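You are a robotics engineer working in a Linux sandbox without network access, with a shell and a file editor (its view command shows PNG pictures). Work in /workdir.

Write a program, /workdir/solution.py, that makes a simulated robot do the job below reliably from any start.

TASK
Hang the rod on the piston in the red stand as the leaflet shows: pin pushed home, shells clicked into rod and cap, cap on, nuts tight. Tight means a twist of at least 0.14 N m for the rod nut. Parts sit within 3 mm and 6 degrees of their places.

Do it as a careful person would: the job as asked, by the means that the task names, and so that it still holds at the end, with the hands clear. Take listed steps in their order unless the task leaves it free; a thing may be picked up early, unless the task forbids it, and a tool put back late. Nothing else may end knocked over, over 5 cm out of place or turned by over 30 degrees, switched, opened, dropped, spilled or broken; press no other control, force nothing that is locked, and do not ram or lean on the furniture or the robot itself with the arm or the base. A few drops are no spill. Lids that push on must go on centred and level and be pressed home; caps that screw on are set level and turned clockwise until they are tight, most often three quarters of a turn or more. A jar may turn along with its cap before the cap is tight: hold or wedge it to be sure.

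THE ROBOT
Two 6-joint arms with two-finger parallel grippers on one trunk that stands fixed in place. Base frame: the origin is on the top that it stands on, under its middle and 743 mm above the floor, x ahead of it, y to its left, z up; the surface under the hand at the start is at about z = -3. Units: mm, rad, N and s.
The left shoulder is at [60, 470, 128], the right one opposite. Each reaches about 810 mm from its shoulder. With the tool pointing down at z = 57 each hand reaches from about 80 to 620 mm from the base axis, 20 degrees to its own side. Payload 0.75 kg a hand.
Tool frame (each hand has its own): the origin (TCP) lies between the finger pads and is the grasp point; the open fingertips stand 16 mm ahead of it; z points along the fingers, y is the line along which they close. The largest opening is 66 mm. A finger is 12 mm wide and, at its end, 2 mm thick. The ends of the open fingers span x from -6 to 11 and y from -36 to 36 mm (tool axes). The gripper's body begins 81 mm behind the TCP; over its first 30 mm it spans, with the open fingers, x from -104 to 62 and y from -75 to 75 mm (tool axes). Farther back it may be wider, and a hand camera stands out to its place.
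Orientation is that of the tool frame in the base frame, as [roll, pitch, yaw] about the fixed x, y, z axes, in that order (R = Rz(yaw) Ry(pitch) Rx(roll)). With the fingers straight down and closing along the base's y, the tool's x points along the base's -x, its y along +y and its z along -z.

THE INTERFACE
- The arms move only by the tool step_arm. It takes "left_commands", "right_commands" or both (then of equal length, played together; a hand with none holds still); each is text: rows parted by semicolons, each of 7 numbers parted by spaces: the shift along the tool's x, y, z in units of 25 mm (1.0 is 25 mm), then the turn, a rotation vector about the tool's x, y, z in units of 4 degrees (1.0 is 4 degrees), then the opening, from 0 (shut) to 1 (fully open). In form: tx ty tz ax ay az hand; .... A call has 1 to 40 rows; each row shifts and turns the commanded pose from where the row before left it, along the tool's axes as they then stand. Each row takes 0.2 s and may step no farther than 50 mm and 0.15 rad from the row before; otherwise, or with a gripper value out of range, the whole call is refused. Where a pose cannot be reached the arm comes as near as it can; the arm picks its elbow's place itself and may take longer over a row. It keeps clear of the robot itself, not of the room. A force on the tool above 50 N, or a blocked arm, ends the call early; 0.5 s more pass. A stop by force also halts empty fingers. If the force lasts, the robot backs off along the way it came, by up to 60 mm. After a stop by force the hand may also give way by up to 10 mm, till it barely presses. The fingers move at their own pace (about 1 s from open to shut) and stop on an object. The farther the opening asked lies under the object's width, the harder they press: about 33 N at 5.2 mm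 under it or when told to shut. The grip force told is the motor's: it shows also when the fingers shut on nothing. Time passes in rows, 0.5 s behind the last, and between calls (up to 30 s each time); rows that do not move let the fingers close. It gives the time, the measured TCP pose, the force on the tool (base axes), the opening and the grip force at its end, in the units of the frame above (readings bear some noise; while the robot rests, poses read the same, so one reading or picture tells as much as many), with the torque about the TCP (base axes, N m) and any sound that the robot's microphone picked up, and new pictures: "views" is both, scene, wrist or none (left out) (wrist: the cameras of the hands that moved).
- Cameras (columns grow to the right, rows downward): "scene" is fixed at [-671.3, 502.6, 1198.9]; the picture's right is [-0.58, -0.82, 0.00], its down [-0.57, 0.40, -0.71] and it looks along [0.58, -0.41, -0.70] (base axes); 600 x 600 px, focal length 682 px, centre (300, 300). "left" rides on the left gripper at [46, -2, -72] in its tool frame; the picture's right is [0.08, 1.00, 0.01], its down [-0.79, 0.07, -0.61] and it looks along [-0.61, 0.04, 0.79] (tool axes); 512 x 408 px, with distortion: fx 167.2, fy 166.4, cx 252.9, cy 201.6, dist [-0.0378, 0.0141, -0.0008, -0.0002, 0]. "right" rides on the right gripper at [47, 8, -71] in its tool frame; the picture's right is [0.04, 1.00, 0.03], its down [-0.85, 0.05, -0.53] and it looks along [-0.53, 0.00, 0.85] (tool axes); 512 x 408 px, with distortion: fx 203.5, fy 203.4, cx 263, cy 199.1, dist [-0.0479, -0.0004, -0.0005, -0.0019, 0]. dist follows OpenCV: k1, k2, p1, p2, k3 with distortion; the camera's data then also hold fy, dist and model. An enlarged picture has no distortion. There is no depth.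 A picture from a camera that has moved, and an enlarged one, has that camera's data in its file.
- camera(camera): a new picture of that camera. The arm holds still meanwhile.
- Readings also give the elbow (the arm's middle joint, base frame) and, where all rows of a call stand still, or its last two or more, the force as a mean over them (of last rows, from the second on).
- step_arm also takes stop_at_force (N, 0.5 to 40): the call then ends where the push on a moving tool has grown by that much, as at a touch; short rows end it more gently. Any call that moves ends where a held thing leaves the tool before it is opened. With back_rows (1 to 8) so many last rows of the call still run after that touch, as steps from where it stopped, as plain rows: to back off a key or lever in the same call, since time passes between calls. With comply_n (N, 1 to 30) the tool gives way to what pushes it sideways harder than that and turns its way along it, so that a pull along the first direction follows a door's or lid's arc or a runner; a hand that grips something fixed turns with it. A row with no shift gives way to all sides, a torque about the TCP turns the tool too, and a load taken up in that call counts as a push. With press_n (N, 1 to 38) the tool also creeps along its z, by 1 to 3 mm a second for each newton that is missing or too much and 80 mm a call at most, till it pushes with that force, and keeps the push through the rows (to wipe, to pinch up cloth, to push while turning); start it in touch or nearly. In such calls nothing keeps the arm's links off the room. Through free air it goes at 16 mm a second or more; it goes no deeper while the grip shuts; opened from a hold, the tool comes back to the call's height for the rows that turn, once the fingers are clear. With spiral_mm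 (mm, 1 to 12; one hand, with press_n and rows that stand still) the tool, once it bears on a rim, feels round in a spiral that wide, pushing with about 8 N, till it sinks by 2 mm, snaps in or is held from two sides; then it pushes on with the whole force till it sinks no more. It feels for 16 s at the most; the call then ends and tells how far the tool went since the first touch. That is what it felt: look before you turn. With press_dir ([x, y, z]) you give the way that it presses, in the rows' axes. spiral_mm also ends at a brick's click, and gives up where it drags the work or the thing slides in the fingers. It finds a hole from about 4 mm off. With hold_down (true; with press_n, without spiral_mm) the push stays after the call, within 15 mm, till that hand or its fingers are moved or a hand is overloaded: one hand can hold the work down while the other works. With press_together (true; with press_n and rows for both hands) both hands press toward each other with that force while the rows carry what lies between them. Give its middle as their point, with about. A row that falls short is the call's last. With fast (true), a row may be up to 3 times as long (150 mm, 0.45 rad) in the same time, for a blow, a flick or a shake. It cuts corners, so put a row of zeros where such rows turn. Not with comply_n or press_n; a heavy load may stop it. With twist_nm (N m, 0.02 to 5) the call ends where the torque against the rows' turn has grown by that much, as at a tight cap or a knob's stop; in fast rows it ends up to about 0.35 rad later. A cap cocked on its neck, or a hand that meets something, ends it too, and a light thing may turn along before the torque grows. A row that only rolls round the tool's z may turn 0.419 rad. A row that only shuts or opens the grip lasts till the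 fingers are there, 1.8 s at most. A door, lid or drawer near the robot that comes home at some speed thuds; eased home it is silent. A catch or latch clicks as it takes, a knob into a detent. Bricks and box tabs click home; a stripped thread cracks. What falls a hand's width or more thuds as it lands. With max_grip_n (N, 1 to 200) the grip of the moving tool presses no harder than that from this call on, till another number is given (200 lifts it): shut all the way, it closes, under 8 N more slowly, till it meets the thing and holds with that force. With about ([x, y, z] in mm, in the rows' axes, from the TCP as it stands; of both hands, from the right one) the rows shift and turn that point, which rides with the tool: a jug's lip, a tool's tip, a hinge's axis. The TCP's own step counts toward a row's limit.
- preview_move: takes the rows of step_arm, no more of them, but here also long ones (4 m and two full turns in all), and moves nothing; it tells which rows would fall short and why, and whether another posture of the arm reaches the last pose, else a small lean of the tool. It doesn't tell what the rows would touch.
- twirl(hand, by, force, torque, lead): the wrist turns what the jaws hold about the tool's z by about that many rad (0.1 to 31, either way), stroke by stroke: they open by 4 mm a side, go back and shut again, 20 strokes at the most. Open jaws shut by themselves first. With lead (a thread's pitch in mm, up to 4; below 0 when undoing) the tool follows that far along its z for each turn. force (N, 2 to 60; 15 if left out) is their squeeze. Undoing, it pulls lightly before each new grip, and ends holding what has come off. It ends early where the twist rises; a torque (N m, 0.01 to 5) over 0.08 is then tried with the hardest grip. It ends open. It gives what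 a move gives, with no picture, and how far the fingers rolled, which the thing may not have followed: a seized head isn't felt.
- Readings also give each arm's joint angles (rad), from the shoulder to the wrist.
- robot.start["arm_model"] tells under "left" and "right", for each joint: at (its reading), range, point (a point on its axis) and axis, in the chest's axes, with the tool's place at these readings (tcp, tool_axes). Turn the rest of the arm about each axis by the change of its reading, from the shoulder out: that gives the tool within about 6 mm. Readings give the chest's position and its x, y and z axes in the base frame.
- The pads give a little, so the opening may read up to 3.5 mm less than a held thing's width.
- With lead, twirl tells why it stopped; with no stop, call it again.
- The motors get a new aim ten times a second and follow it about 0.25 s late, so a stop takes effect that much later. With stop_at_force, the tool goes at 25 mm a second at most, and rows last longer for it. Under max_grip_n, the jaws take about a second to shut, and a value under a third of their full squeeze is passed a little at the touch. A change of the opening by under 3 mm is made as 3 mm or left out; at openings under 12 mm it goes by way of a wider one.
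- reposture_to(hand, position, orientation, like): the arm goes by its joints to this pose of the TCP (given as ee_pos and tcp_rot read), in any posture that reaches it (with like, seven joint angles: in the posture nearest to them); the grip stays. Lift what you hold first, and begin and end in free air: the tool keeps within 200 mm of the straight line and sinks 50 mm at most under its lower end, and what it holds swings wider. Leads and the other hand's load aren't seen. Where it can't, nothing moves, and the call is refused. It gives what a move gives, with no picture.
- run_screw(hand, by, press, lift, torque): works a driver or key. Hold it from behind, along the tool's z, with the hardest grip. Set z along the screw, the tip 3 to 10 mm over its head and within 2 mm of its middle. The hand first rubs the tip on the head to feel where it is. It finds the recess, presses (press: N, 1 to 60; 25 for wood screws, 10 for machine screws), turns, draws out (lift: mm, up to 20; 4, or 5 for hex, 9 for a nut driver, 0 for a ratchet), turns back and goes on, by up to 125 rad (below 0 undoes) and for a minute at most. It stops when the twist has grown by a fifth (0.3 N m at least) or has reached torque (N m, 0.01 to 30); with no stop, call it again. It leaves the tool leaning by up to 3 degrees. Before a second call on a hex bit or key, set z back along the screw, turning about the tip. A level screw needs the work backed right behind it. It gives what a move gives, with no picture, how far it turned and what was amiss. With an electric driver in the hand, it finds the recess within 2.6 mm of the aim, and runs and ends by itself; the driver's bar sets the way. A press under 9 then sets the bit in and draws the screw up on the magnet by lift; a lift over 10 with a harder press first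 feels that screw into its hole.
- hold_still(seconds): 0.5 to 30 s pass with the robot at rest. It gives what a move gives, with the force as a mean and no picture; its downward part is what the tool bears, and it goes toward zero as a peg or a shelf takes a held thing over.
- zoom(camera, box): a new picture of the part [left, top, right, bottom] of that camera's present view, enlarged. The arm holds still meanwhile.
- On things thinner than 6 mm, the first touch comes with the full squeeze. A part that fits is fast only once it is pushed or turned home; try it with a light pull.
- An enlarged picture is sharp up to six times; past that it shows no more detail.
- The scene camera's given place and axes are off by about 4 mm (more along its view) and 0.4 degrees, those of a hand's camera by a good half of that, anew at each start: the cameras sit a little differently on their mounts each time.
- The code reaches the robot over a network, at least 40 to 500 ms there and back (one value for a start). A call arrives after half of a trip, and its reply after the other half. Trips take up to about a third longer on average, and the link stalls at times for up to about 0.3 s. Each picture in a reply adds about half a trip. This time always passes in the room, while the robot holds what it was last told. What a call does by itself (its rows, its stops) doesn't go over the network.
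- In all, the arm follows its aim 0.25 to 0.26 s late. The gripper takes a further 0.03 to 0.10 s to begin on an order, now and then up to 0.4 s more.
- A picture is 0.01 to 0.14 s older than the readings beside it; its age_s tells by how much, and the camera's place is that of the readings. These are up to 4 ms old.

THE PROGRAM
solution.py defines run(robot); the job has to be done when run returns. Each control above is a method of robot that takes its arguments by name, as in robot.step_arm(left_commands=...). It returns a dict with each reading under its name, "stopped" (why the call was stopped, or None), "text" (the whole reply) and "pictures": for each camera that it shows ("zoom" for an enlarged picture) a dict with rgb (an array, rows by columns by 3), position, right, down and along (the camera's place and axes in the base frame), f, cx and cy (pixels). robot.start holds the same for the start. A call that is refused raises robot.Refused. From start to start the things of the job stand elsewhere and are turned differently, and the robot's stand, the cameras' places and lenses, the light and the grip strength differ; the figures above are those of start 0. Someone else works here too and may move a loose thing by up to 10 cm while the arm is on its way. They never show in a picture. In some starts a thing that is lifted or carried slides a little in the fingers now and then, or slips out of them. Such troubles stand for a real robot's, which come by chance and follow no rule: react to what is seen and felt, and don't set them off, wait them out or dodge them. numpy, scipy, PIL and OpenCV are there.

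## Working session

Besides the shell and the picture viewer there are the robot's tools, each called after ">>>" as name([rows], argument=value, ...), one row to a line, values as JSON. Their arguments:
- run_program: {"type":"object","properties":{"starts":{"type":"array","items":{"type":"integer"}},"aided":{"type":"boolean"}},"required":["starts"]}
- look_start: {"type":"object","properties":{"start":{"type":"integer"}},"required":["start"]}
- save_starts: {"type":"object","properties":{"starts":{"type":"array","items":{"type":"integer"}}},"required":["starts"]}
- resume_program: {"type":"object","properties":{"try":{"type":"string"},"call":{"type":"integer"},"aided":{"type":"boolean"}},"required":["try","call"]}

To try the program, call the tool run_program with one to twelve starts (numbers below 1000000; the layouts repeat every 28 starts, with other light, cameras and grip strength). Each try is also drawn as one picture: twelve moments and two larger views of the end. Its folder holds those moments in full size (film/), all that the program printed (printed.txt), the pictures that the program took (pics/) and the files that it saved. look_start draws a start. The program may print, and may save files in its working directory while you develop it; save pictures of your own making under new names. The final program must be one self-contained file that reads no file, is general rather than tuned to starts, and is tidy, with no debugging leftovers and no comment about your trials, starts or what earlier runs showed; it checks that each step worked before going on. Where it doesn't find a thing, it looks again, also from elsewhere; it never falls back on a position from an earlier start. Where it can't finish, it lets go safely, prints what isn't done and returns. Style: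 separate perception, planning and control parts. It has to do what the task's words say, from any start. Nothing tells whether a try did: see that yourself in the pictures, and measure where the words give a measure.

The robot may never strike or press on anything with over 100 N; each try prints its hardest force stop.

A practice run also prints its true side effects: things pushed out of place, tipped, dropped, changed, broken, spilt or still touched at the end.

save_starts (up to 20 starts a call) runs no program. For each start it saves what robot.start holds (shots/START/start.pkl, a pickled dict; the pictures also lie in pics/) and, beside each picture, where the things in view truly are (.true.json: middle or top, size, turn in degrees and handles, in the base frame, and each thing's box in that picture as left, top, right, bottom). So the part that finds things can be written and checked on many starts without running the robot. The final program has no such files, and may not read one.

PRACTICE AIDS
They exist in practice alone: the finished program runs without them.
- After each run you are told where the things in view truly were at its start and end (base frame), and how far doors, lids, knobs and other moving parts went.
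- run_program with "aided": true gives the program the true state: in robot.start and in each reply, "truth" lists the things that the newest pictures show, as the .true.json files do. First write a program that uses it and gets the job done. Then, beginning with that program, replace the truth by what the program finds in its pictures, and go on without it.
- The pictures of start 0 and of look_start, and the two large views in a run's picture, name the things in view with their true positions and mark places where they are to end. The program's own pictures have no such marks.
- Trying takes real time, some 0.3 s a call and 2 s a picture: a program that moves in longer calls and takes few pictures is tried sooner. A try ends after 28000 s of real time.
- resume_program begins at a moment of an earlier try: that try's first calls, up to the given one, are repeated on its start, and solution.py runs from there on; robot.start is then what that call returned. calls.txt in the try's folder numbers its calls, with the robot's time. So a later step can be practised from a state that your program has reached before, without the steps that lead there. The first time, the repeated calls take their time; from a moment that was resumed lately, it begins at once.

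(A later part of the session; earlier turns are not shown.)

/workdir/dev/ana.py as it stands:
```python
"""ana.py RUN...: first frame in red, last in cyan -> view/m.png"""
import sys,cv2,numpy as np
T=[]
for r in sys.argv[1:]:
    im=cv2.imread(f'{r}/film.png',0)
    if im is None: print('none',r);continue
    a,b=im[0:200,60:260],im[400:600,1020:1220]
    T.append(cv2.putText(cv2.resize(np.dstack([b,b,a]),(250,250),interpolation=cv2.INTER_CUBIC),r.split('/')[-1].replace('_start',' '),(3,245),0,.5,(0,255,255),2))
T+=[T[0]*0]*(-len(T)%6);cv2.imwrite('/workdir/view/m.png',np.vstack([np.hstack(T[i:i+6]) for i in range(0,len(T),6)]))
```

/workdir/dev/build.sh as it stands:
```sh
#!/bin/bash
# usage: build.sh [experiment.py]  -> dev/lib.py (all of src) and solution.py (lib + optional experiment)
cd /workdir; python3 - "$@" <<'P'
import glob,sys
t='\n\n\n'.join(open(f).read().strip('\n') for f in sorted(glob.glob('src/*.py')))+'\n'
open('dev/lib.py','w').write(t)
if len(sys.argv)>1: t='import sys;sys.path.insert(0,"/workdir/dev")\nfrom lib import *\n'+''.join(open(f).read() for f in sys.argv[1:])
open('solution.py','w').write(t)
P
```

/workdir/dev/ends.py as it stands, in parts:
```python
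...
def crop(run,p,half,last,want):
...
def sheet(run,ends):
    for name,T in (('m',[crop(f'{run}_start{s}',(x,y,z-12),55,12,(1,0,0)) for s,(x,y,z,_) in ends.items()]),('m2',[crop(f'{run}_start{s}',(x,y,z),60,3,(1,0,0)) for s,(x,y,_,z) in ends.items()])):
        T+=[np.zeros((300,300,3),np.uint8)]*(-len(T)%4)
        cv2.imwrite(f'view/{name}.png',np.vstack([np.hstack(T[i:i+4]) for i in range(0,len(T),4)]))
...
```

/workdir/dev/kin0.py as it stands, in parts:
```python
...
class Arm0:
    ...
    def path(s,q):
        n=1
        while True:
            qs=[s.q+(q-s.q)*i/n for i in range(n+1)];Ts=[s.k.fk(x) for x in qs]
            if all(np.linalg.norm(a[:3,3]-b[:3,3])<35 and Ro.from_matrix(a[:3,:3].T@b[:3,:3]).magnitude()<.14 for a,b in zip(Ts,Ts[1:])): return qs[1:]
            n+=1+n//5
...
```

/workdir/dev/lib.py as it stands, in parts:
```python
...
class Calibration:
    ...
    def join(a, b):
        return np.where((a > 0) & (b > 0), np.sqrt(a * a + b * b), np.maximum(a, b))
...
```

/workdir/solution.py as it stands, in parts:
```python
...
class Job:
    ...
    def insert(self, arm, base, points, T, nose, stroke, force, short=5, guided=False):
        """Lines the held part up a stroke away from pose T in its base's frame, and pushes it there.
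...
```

```bash
cd /workdir/dev; export OMP_NUM_THREADS=1 OPENBLAS_NUM_THREADS=1; python3 - <<'E'
import glob
d={}
for f in sorted(glob.glob('/workdir/runs/*/ck_0.pkl')):
    r=f.split('/')[3]
    d[int(r.split('start')[1])%28]=r
for k in(1,8,23,12,25): d.pop(k)
l=sorted(d.values(),reverse=True);print(len(l),l,[k for k in range(28) if k not in d])
open('/tmp/la','w').write(' '.join(l[::2]));open('/tmp/lb','w').write(' '.join(l[1::2]))
E
(timeout 570 python3 t51.py $(cat /tmp/la) > /tmp/a.txt 2>&1 &
timeout 570 python3 t51.py $(cat /tmp/lb) > /tmp/b.txt 2>&1; wait); cat /tmp/a.txt /tmp/b.txt
```

```text
22 ['058_start261', '058_start259', '058_start250', '052_start80', '052_start3', '048_start134', '048_start133', '048_start116', '048_start112', '047_start129', '047_start111', '047_start103', '044_start99', '044_start97', '044_start95', '044_start100', '042_start94', '042_start89', '042_start86', '042_start104', '037_start74', '034_start70'] [1, 6, 8, 12, 23, 25]
058_start261 L9 new [-2.  0.] yaw 4.4 sz 0.939 org-stand [259. 173.] | old [-2.  0.] 4.4 0.939 | stand d 0.7 sz -0.001 56s
058_start250 L26 new [ 4. -4.] yaw -3.5 sz 1.059 org-stand [240. 161.] | old [ 5. -3.] -3.5 1.060 | stand d 0.2 sz -0.000 57s
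052_start3 L3 new [ 9. -9.] yaw -0.2 sz 0.947 org-stand [247. 308.] | old [ 9. -9.] -0.2 0.947 | stand d 0.3 sz 0.000 52s
048_start133 L21 new [ 2. -4.] yaw 10.5 sz 0.978 org-stand [203. 201.] | old [ 2. -4.] 10.5 0.978 | stand d 0.3 sz -0.003 55s
048_start112 L0 new [-2. -4.] yaw 14.3 sz 0.986 org-stand [214. 295.] | old [-2. -4.] 14.3 0.986 | stand d 0.4 sz 0.001 56s
047_start111 L27 new [ 2. -7.] yaw 27.4 sz 0.958 org-stand [136. 322.] | old [ 2. -7.] 27.4 0.958 | stand d 0.2 sz 0.002 51s
044_start99 L15 new [ 6. -2.] yaw 6.7 sz 1.074 org-stand [213. 191.] | old [ 6. -6.] 6.7 1.061 | stand d 0.3 sz -0.002 57s
044_start95 L11 new [-3. -2.] yaw -7.9 sz 0.966 org-stand [236. 315.] | old [-3. -2.] -7.9 0.966 | stand d 0.8 sz 0.001 50s
042_start94 L10 new [ 2. -1.] yaw -10.2 sz 1.059 org-stand [ 99. 317.] | old [ 1. -4.] -10.1 1.047 | stand d 0.8 sz 0.000 60s
042_start86 L2 new [ 3. -0.] yaw 8.2 sz 0.957 org-stand [197. 264.] | old [ 3. -0.] 8.2 0.957 | stand d 0.2 sz -0.000 54s
037_start74 ERR AttributeError("'Job' object has no attribute 'facing'")
058_start259 L7 new [ 2. -5.] yaw 1.6 sz 0.945 org-stand [161. 281.] | old [ 2. -5.] 1.6 0.945 | stand d 0.4 sz -0.002 55s
052_start80 L24 new [-1.  0.] yaw -11.1 sz 0.932 org-stand [282. 261.] | old [-1.  0.] -11.1 0.932 | stand d 0.4 sz 0.000 55s
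048_start134 L22 new [ 9. -6.] yaw -1.9 sz 0.970 org-stand [277. 298.] | old [ 9. -6.] -1.9 0.970 | stand d 0.2 sz 0.000 58s
048_start116 L4 new [10. -3.] yaw -0.8 sz 1.006 org-stand [216. 227.] | old [10. -3.] -0.8 1.006 | stand d 0.5 sz -0.001 54s
047_start129 L17 new [-2.  1.] yaw 1.3 sz 1.005 org-stand [176. 309.] | old [-2.  1.] 1.3 1.005 | stand d 0.7 sz -0.000 56s
047_start103 L19 new [-4.  5.] yaw 15.8 sz 0.969 org-stand [197. 299.] | old [-4.  5.] 15.8 0.969 | stand d 0.1 sz -0.000 55s
044_start97 L13 new [-3. -5.] yaw 4.5 sz 1.078 org-stand [171. 353.] | old [-3. -5.] 4.5 1.077 | stand d 0.3 sz -0.000 58s
044_start100 L16 new [ 1. -1.] yaw -11.9 sz 1.042 org-stand [197. 282.] | old [ 1. -1.] -11.9 1.042 | stand d 0.1 sz -0.001 56s
042_start89 L5 new [ 7. -8.] yaw 1.4 sz 1.050 org-stand [201. 343.] | old [ 6. -9.] 1.5 1.047 | stand d 0.5 sz -0.001 53s
042_start104 L20 new [ 1. -5.] yaw -2.5 sz 1.070 org-stand [177. 329.] | old [ 1. -5.] -2.5 1.070 | stand d 0.1 sz -0.001 58s
034_start70 ERR AttributeError("'Job' object has no attribute 'facing'")
```

```bash
cd /workdir; dev/build.sh; python3 dev/lint.py | tail -8; cp solution.py dev/solution_068.py; diff dev/solution_065.py solution.py; df -h /workdir | tail -1; pgrep -fa t51
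```

```text
unused local part bodies
unused local fellow take_stock
unused local k pin_pushes
unused local flush level_shell
unused local T press_shell
once []
attrs {'_replace', 'Refused', 'equations', 'bases', 'simplices', 'neighbors', 'jac'}
long []
2257a2258
>     READABLE = 520  # mm from the work within which a leaflet can be read
2268c2269
<     def size_up(self, search, part, slides=(0,)):
---
>     def size_up(self, search, part, slides=(0,), **where):
2270,2271c2271,2272
<         def ranked(fits):
<             return sorted(fits, key=lambda fit: fit.score * np.sqrt(fit.count) * (buried(fit.shape, fit.T, bodies) / 2 - 1))
---
>         def weight(fit):
>             return merit(part, fit) * np.sqrt(fit.count) * (1 - buried(fit.shape, fit.T, bodies) / 2)
2275,2277c2276,2278
<         guesses = ranked(search.candidates(part, part.ways()[:1], bodies, growth=0.05))[:3]
<         fit = ranked(Fit(shape, search.best_views(part, guess.T, 10), guess.T @ shift(y * EY), spread, 0.5, (0, 0, 0))
<                      for guess, shape, y in itertools.product(guesses, shapes, slides))[0]
---
>         guesses = sorted(search.candidates(part, part.ways()[:1], bodies, growth=0.05, **where), key=weight)[-3:]
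>         fit = max((Fit(shape, search.best_views(part, guess.T, 10), guess.T @ shift(y * EY), spread, 0.5, (0, 0, 0))
>                    for guess, shape, y in itertools.product(guesses, shapes, slides)), key=weight)
2293c2294
<         self.size_up(search, kit.leaflet, range(-100, 101, 25))
---
>         self.size_up(search, kit.leaflet, range(-100, 101, 25), near=kit.stand.middle(), reach=self.READABLE)
/dev/vda        252G   29G   53G  36% /
```

```bash
cd /workdir; cmp solution.py dev/solution_068.py && echo same; ls -d runs/068* runs/069* 2>&1 | head
```

```text
same
ls: cannot access 'runs/068*': No such file or directory
ls: cannot access 'runs/069*': No such file or directory
```

>>> run_program(starts=[421,449,477,317,318,319,320,321,322,323,326])

```text
start 421: the program ran to its end; ended at 1941 s after 1279 calls; force stops 0; side effects: none; picture: runs/068_start421/film.png
truly, at the start (base frame, mm): studded rod middle [399.0, -150.0, 6.0], turned -12.0 degrees; wrist pin middle [382.0, -251.0, 18.0], turned 89.0 degrees; rod cap middle [528.0, 372.0, 11.0], turned 177.0 degrees; bearing shell middle [484.0, 234.0, 7.0], turned 135.0 degrees; bearing shell middle [398.0, 317.0, 7.0], turned 178.0 degrees; rod nut middle [529.0, 126.0, 1.0], turned -134.0 degrees; rod nut middle [273.0, 130.0, 1.0], turned 61.0 degrees; leaflet middle [176.0, -106.0, 125.0], turned 90.0 degrees; bare piston middle [377.0, 69.0, 36.0], turned -1.0 degrees
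truly, at the end (base frame, mm): studded rod middle [377.0, 69.0, 114.0], turned -1.0 degrees; wrist pin middle [378.0, 70.0, 38.0], turned -91.0 degrees; rod cap middle [377.0, 68.0, 185.0], turned 179.0 degrees; bearing shell middle [377.0, 68.0, 181.0], turned -1.0 degrees; bearing shell middle [377.0, 68.0, 157.0], turned 179.0 degrees; rod nut middle [378.0, 100.0, 200.0], turned -119.0 degrees; rod nut middle [376.0, 36.0, 200.0], turned 62.0 degrees
Trouble: the shell is not where it should be.

start 449: the program ran to its end; ended at 1960 s after 1284 calls; force stops 0; side effects: none; picture: runs/068_start449/film.png
truly, at the start (base frame, mm): studded rod middle [399.0, -150.0, 6.0], turned -12.0 degrees; wrist pin middle [382.0, -251.0, 18.0], turned 89.0 degrees; rod cap middle [528.0, 372.0, 11.0], turned 177.0 degrees; bearing shell middle [484.0, 234.0, 7.0], turned 135.0 degrees; bearing shell middle [398.0, 317.0, 7.0], turned 178.0 degrees; rod nut middle [529.0, 126.0, 1.0], turned -134.0 degrees; rod nut middle [273.0, 130.0, 1.0], turned 61.0 degrees; leaflet middle [176.0, -106.0, 125.0], turned 90.0 degrees; bare piston middle [377.0, 69.0, 36.0], turned -1.0 degrees
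truly, at the end (base frame, mm): studded rod middle [377.0, 69.0, 114.0], turned 0.0 degrees; wrist pin middle [378.0, 69.0, 38.0], turned -90.0 degrees; rod cap middle [377.0, 70.0, 185.0], turned 180.0 degrees; bearing shell middle [377.0, 70.0, 181.0], turned 0.0 degrees; bearing shell middle [377.0, 70.0, 157.0], turned 180.0 degrees; rod nut middle [377.0, 102.0, 200.0], turned -117.0 degrees; rod nut middle [377.0, 38.0, 200.0], turned 61.0 degrees

start 477: the program ran to its end; ended at 2200 s after 1290 calls; force stops 0; side effects: none; picture: runs/068_start477/film.png
truly, at the start (base frame, mm): studded rod middle [399.0, -150.0, 6.0], turned -12.0 degrees; wrist pin middle [382.0, -251.0, 18.0], turned 89.0 degrees; rod cap middle [528.0, 372.0, 11.0], turned 177.0 degrees; bearing shell middle [484.0, 234.0, 7.0], turned 135.0 degrees; bearing shell middle [398.0, 317.0, 7.0], turned 178.0 degrees; rod nut middle [529.0, 126.0, 1.0], turned -134.0 degrees; rod nut middle [273.0, 130.0, 1.0], turned 61.0 degrees; leaflet middle [176.0, -106.0, 125.0], turned 90.0 degrees; bare piston middle [377.0, 69.0, 36.0], turned -1.0 degrees
truly, at the end (base frame, mm): studded rod middle [378.0, 69.0, 114.0], turned 0.0 degrees; wrist pin middle [378.0, 69.0, 38.0], turned -90.0 degrees; rod cap middle [378.0, 69.0, 185.0], turned -180.0 degrees; bearing shell middle [378.0, 69.0, 181.0], turned 0.0 degrees; bearing shell middle [378.0, 69.0, 157.0], turned -180.0 degrees; rod nut middle [378.0, 101.0, 200.0], turned -116.0 degrees; rod nut middle [378.0, 38.0, 200.0], turned 67.0 degrees

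start 317: the program ran to its end; ended at 2127 s after 1302 calls; force stops 0; side effects: none; picture: runs/068_start317/film.png
truly, at the start (base frame, mm): studded rod middle [119.0, 185.0, 8.0], turned -176.0 degrees; wrist pin middle [148.0, 306.0, 19.0], turned -93.0 degrees; rod cap middle [277.0, 133.0, 12.0], turned -156.0 degrees; bearing shell middle [109.0, 90.0, 8.0], turned -167.0 degrees; bearing shell middle [222.0, -88.0, 6.0], turned 149.0 degrees; rod nut middle [274.0, -172.0, 3.0], turned -53.0 degrees; rod nut middle [40.0, -234.0, 3.0], turned 138.0 degrees; leaflet middle [486.0, 165.0, 119.0], turned -86.0 degrees; bare piston middle [140.0, -14.0, 37.0], turned 177.0 degrees
truly, at the end (base frame, mm): studded rod middle [139.0, -14.0, 115.0], turned 177.0 degrees; wrist pin middle [140.0, -14.0, 40.0], turned -92.0 degrees; rod cap middle [139.0, -13.0, 186.0], turned -2.0 degrees; bearing shell middle [139.0, -13.0, 182.0], turned -2.0 degrees; bearing shell middle [139.0, -14.0, 158.0], turned 178.0 degrees; rod nut middle [141.0, 18.0, 201.0], turned -47.0 degrees; rod nut middle [138.0, -46.0, 201.0], turned 73.0 degrees

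start 318: the program ran to its end; ended at 7261 s after 2981 calls; force stops 0; side effects: none; picture: runs/068_start318/film.png
truly, at the start (base frame, mm): studded rod middle [47.0, 214.0, 6.0], turned -172.0 degrees; wrist pin middle [115.0, 341.0, 17.0], turned -84.0 degrees; rod cap middle [399.0, -263.0, 10.0], turned 169.0 degrees; bearing shell middle [296.0, -94.0, 6.0], turned 97.0 degrees; bearing shell middle [305.0, -28.0, 6.0], turned 140.0 degrees; rod nut middle [262.0, -267.0, 1.0], turned 164.0 degrees; rod nut middle [188.0, -123.0, 1.0], turned -65.0 degrees; bare piston middle [158.0, 24.0, 33.0], turned -174.0 degrees; leaflet middle [358.0, 322.0, 133.0], turned -100.0 degrees
truly, at the end (base frame, mm): studded rod middle [159.0, 23.0, 106.0], turned -174.0 degrees; rod cap middle [401.0, -263.0, 10.0], turned 167.0 degrees; bearing shell middle [387.0, -264.0, 21.0], turned 155.0 degrees; bearing shell middle [159.0, 22.0, 145.0], turned -174.0 degrees; rod nut middle [262.0, -267.0, 1.0], turned 164.0 degrees; rod nut middle [188.0, -123.0, 1.0], turned -65.0 degrees; leaflet middle [358.0, 322.0, 133.0], turned -100.0 degrees
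Trouble: the shell is not where it should be.
Trouble: the shell was not found.
Trouble: the shell was not found.
Trouble: no hand can bring the shell to its place.
Trouble: the shell was not found.
Trouble: the shell was not found.
Trouble: the shell was not found.
Trouble: the shell was not found.
Trouble: the shell was not found.
Gave up, as a step keeps failing. Not done: shell clicked into the cap, cap on, first nut on, second nut on, first nut run down, second nut run down, first nut tight, second nut tight, rod set straight, pin checked.

start 319: the program ran to its end; ended at 1664 s after 976 calls; force stops 0; side effects: none; picture: runs/068_start319/film.png
truly, at the start (base frame, mm): studded rod middle [240.0, 90.0, 1.0], turned 163.0 degrees; wrist pin middle [165.0, 239.0, 12.0], turned -96.0 degrees; rod cap middle [297.0, -228.0, 5.0], turned 110.0 degrees; bearing shell middle [212.0, -510.0, 1.0], turned 133.0 degrees; bearing shell middle [113.0, -222.0, 1.0], turned 103.0 degrees; rod nut middle [289.0, -69.0, -4.0], turned 47.0 degrees; rod nut middle [54.0, -172.0, -4.0], turned 138.0 degrees; leaflet middle [471.0, 225.0, 118.0], turned -98.0 degrees; bare piston middle [142.0, -80.0, 28.0], turned 174.0 degrees; cross screwdriver middle [350.0, 863.0, 5.0], turned 84.0 degrees; scrap tray middle [490.0, 859.0, 8.0], turned -96.0 degrees
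truly, at the end (base frame, mm): studded rod middle [141.0, -81.0, 100.0], turned -5.0 degrees; wrist pin middle [142.0, -81.0, 31.0], turned -95.0 degrees; rod cap middle [141.0, -81.0, 166.0], turned 175.0 degrees; bearing shell middle [141.0, -81.0, 163.0], turned 175.0 degrees; bearing shell middle [141.0, -81.0, 140.0], turned 174.0 degrees; rod nut middle [144.0, -52.0, 180.0], turned 30.0 degrees; rod nut middle [139.0, -110.0, 180.0], turned -147.0 degrees; leaflet middle [471.0, 225.0, 118.0], turned -98.0 degrees
Trouble: the right arm stopped: stopped in row 10 (right hand): the held thing left the tool; the commanded pose is now the measured one.

start 320: the program ran to its end; ended at 2243 s after 1486 calls; force stops 0; side effects: none; picture: runs/068_start320/film.png
truly, at the start (base frame, mm): studded rod middle [108.0, 177.0, 7.0], turned 161.0 degrees; wrist pin middle [179.0, 332.0, 19.0], turned -92.0 degrees; rod cap middle [336.0, -87.0, 12.0], turned 36.0 degrees; bearing shell middle [189.0, -305.0, 8.0], turned -2.0 degrees; bearing shell middle [203.0, -424.0, 8.0], turned -110.0 degrees; rod nut middle [77.0, -7.0, 2.0], turned -94.0 degrees; bare piston middle [176.0, 11.0, 37.0], turned 178.0 degrees; leaflet middle [377.0, 218.0, 121.0], turned -81.0 degrees
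truly, at the end (base frame, mm): studded rod middle [176.0, 11.0, 115.0], turned -1.0 degrees; wrist pin middle [176.0, 11.0, 40.0], turned 89.0 degrees; rod cap middle [176.0, 11.0, 187.0], turned -2.0 degrees; bearing shell middle [176.0, 11.0, 183.0], turned 178.0 degrees; bearing shell middle [176.0, 11.0, 159.0], turned 179.0 degrees; rod nut middle [177.0, 43.0, 202.0], turned 154.0 degrees; rod nut middle [175.0, -21.0, 202.0], turned 109.0 degrees; leaflet middle [377.0, 218.0, 121.0], turned -81.0 degrees
Trouble: the shell catches on the rod.
Trouble: the shell catches on the rod.
Trouble: the shell catches on the rod.
Trouble: the nut does not go onto its stud.

start 321: the program ran to its end; ended at 2090 s after 1093 calls; force stops 0; side effects: none; picture: runs/068_start321/film.png
truly, at the start (base frame, mm): studded rod middle [248.0, 216.0, 8.0], turned 173.0 degrees; wrist pin middle [138.0, 355.0, 20.0], turned -84.0 degrees; rod cap middle [305.0, 59.0, 13.0], turned 9.0 degrees; bearing shell middle [243.0, -19.0, 21.0], turned -38.0 degrees; bearing shell middle [210.0, -350.0, 9.0], turned -120.0 degrees; rod nut middle [366.0, -87.0, 3.0], turned 56.0 degrees; rod nut middle [370.0, 35.0, 3.0], turned 21.0 degrees; bare piston middle [180.0, 38.0, 37.0], turned -174.0 degrees; leaflet middle [452.0, 405.0, 139.0], turned -85.0 degrees
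truly, at the end (base frame, mm): studded rod middle [181.0, 38.0, 115.0], turned 6.0 degrees; wrist pin middle [181.0, 38.0, 40.0], turned 96.0 degrees; rod cap middle [181.0, 38.0, 186.0], turned -174.0 degrees; bearing shell middle [181.0, 38.0, 158.0], turned 6.0 degrees; bearing shell middle [181.0, 38.0, 181.0], turned 6.0 degrees; rod nut middle [184.0, 6.0, 201.0], turned -40.0 degrees; rod nut middle [178.0, 69.0, 201.0], turned -103.0 degrees; leaflet middle [452.0, 405.0, 139.0], turned -85.0 degrees
Trouble: the nut does not go onto its stud.

start 322: the program ran to its end; ended at 1870 s after 1036 calls; force stops 0; side effects: none; picture: runs/068_start322/film.png
truly, at the start (base frame, mm): studded rod middle [150.0, 161.0, 11.0], turned 179.0 degrees; wrist pin middle [139.0, 270.0, 22.0], turned -88.0 degrees; rod cap middle [56.0, -158.0, 16.0], turned -83.0 degrees; bearing shell middle [163.0, -265.0, 11.0], turned 155.0 degrees; bearing shell middle [218.0, -482.0, 11.0], turned -45.0 degrees; rod nut middle [312.0, -261.0, 6.0], turned 30.0 degrees; rod nut middle [198.0, -338.0, 6.0], turned -166.0 degrees; leaflet middle [474.0, 289.0, 142.0], turned -89.0 degrees; lead chart middle [750.0, 269.0, 134.0], turned 92.0 degrees
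truly, at the end (base frame, mm): studded rod middle [158.0, -50.0, 117.0], turned -177.0 degrees; wrist pin middle [157.0, -50.0, 43.0], turned -87.0 degrees; rod cap middle [158.0, -50.0, 188.0], turned -177.0 degrees; bearing shell middle [158.0, -50.0, 184.0], turned -178.0 degrees; bearing shell middle [158.0, -50.0, 160.0], turned -178.0 degrees; rod nut middle [159.0, -81.0, 203.0], turned 72.0 degrees; rod nut middle [156.0, -18.0, 203.0], turned 134.0 degrees; leaflet middle [474.0, 289.0, 142.0], turned -89.0 degrees
Trouble: the right arm stopped: stopped in row 12 (right hand): the held thing left the tool; the commanded pose is now the measured one.

start 323: the program ran to its end; ended at 1648 s after 980 calls; force stops 0; side effects: none; picture: runs/068_start323/film.png
truly, at the start (base frame, mm): studded rod middle [182.0, 152.0, 10.0], turned -175.0 degrees; wrist pin middle [153.0, 292.0, 21.0], turned -92.0 degrees; rod cap middle [228.0, -123.0, 15.0], turned 83.0 degrees; bearing shell middle [295.0, -262.0, 10.0], turned -163.0 degrees; bearing shell middle [179.0, -241.0, 10.0], turned 140.0 degrees; rod nut middle [56.0, -311.0, 5.0], turned -26.0 degrees; rod nut middle [244.0, -60.0, 5.0], turned 42.0 degrees; bare piston middle [151.0, -28.0, 38.0], turned 178.0 degrees; leaflet middle [463.0, 177.0, 139.0], turned -83.0 degrees
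truly, at the end (base frame, mm): studded rod middle [151.0, -28.0, 113.0], turned -1.0 degrees; wrist pin middle [150.0, -28.0, 41.0], turned 89.0 degrees; rod cap middle [151.0, -28.0, 180.0], turned -1.0 degrees; bearing shell middle [151.0, -28.0, 177.0], turned 178.0 degrees; bearing shell middle [151.0, -28.0, 153.0], turned 179.0 degrees; rod nut middle [150.0, -58.0, 195.0], turned -149.0 degrees; rod nut middle [152.0, 2.0, 195.0], turned -26.0 degrees; leaflet middle [463.0, 177.0, 139.0], turned -83.0 degrees

start 326: the program ran to its end; ended at 2545 s after 1221 calls; force stops 0; side effects: none; picture: runs/068_start326/film.png
truly, at the start (base frame, mm): studded rod middle [87.0, 186.0, 7.0], turned -169.0 degrees; wrist pin middle [147.0, 339.0, 18.0], turned -87.0 degrees; rod cap middle [20.0, -214.0, 12.0], turned 168.0 degrees; bearing shell middle [323.0, -331.0, 7.0], turned -156.0 degrees; bearing shell middle [104.0, -307.0, 7.0], turned -177.0 degrees; rod nut middle [94.0, 30.0, 2.0], turned -72.0 degrees; rod nut middle [267.0, 3.0, 2.0], turned -137.0 degrees; leaflet middle [450.0, 310.0, 132.0], turned -75.0 degrees; lead chart middle [758.0, 348.0, 131.0], turned 93.0 degrees
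truly, at the end (base frame, mm): studded rod middle [173.0, 19.0, 107.0], turned -178.0 degrees; wrist pin middle [172.0, 19.0, 37.0], turned 92.0 degrees; rod cap middle [173.0, 19.0, 174.0], turned 2.0 degrees; bearing shell middle [173.0, 19.0, 147.0], turned 2.0 degrees; bearing shell middle [173.0, 19.0, 170.0], turned 2.0 degrees; rod nut middle [174.0, -10.0, 188.0], turned -95.0 degrees; rod nut middle [172.0, 49.0, 188.0], turned -94.0 degrees; leaflet middle [450.0, 310.0, 132.0], turned -75.0 degrees
Trouble: the left arm stopped: stopped in row 6 (left hand): the held thing left the tool; the commanded pose is now the measured one.
Trouble: the shell is not where it should be.
Trouble: the nut does not go onto its stud.
Trouble: the left arm stopped: out of reach.
```

```bash
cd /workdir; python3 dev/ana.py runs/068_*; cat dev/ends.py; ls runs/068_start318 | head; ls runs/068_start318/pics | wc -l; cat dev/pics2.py
```

```text
import cv2,glob,json,sys,numpy as np
def key(f): return int(f.split('/')[-1].split('_')[0])
def crop(run,p,half,last,want):
    best=None
    for f in sorted(glob.glob(f'runs/{run}/pics/*zoom.json'),key=key)[-last:]:
        j=json.load(open(f));d=np.array(p)-j['position'];z=d@j['along']
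        if z<30: continue
        im=cv2.imread(f[:-4]+'png')
        if im is None: continue
        u,v=j['cx']+j['f']*(d@j['right'])/z,j['cy']+j['f']*(d@j['down'])/z;r=half*j['f']/z
        if not(r/2<u<im.shape[1]-r/2 and r/2<v<im.shape[0]-r/2): continue
        s=abs(d@want)/np.linalg.norm(d)*min(r,150)+key(f)*1e-3
        if best is None or s>best[0]: best=s,im,u,v,r,key(f)
    if best is None: return np.zeros((300,300,3),np.uint8)
    _,im,u,v,r,k=best;a=150/r
    o=cv2.warpAffine(im,np.array([[a,0,150-a*u],[0,a,150-a*v]]),(300,300),flags=cv2.INTER_CUBIC);o=(255*(o/255.)**.7).astype(np.uint8)
    return cv2.putText(o,f'{run[9:]} #{k}',(4,16),0,.5,(0,255,255),1)
def sheet(run,ends):
    for name,T in (('m',[crop(f'{run}_start{s}',(x,y,z-12),55,12,(1,0,0)) for s,(x,y,z,_) in ends.items()]),('m2',[crop(f'{run}_start{s}',(x,y,z),60,3,(1,0,0)) for s,(x,y,_,z) in ends.items()])):
        T+=[np.zeros((300,300,3),np.uint8)]*(-len(T)%4)
        cv2.imwrite(f'view/{name}.png',np.vstack([np.hstack(T[i:i+4]) for i in range(0,len(T),4)]))
if __name__=='__main__':
    sheet('065',{294:(158,-49,188,43),295:(151,-28,180,41),296:(164,-7,192,44),297:(157,-18,173,36),298:(173,20,174,37),299:(153,-26,170,33),300:(119,3,190,39),301:(133,-64,163,32),302:(183,-7,176,34),303:(174,-6,170,37),304:(176,21,173,33)})
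calls.txt
film
film.png
pics
printed.txt
solution.py
4068
"""pics2.py RUN t0-t1 t0-t1 ...: montage of the zoom pictures in some time spans -> view/m.png"""
import sys,glob,cv2,numpy as np
r=sys.argv[1];sp=[tuple(map(float,a.split('-'))) for a in sys.argv[2:]]
L=[l.split() for l in open(f'/workdir/runs/{r}/calls.txt')];L=[l for l in L if l[3]=='zoom']
F=sorted(glob.glob(f'/workdir/runs/{r}/pics/*_zoom.png'),key=lambda f:int(f.split('/')[-1].split('_')[0]))
S=[(l,f) for l,f in zip(L,F) if any(a<=float(l[1])<=b for a,b in sp)];print(len(S));ims=[]
for l,f in S[:30]:
    im=cv2.resize(cv2.imread(f),(240,192),interpolation=cv2.INTER_AREA);cv2.putText(im,f'{l[0]} {l[1]}',(3,14),0,0.5,(0,255,255),1);ims.append(im)
ims+=[ims[0]*0]*(-len(ims)%5);cv2.imwrite('/workdir/view/m.png',np.vstack([np.hstack(ims[i:i+5]) for i in range(0,len(ims),5)]))
```

View /workdir/view/m.png

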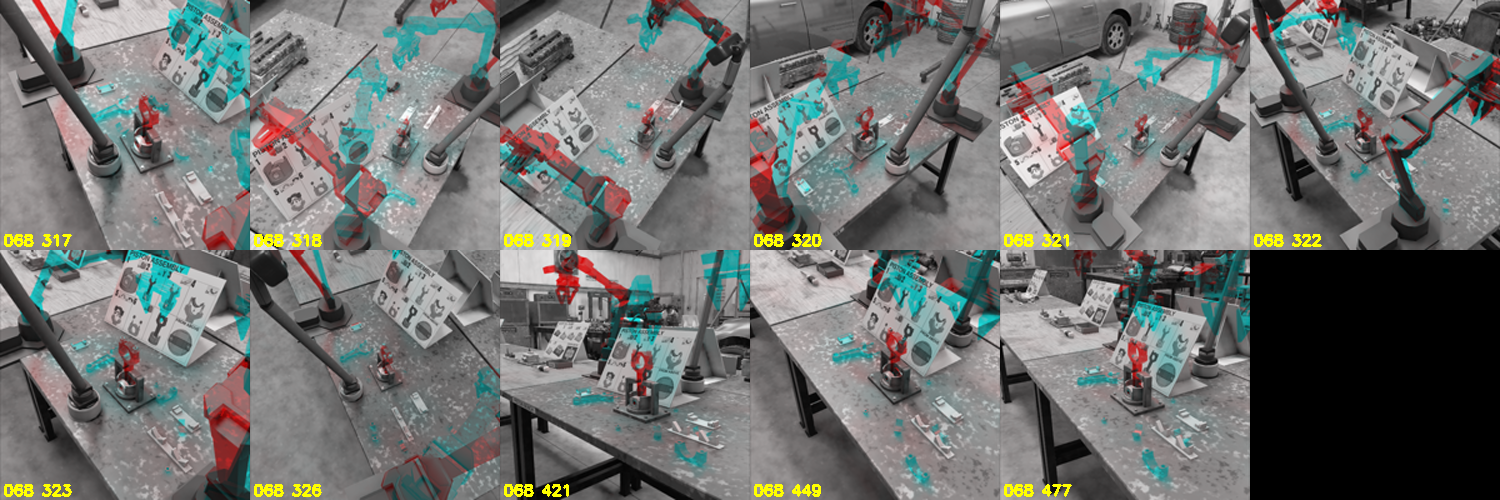

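```bash
cd /workdir; cmp solution.py runs/068_start318/solution.py && echo same; timeout 40 python3 -c "
import sys;sys.path.insert(0,'dev')
from ends import *
sheet('068',{421:(377,68,185,38),449:(377,70,185,38),477:(378,69,185,38),317:(139,-13,186,40),319:(141,-81,166,31),320:(176,11,187,40),321:(181,38,186,40),322:(158,-50,188,43),323:(151,-28,180,41),326:(173,19,174,37)})
m=cv2.imread('view/m.png')
m[600:,600:900]=crop('068_start318',(395,-263,15),50,900,(0,0,1));m[600:,900:]=crop('068_start318',(395,-263,15),50,900,(1,0,0));cv2.imwrite('view/m.png',m)"
```

```text
same
```

View /workdir/view/m.png

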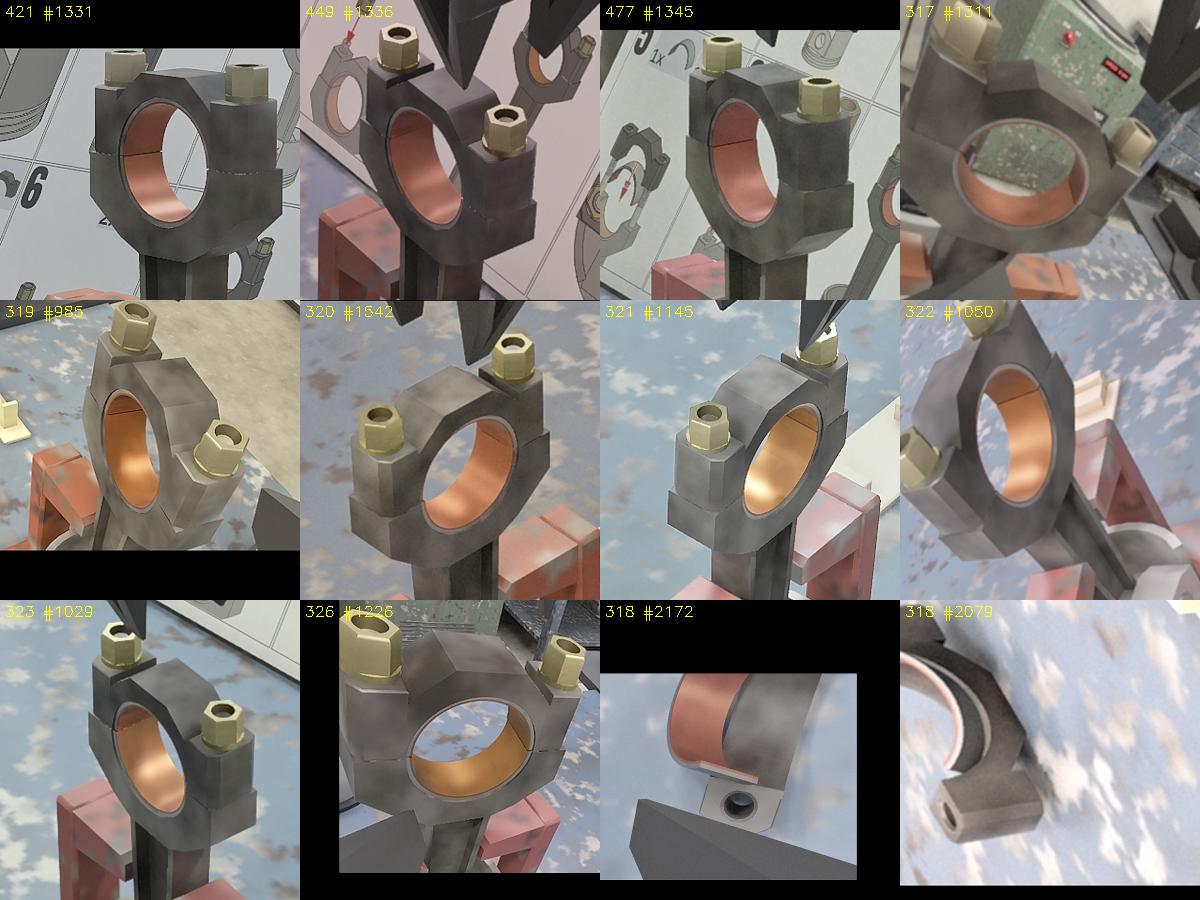

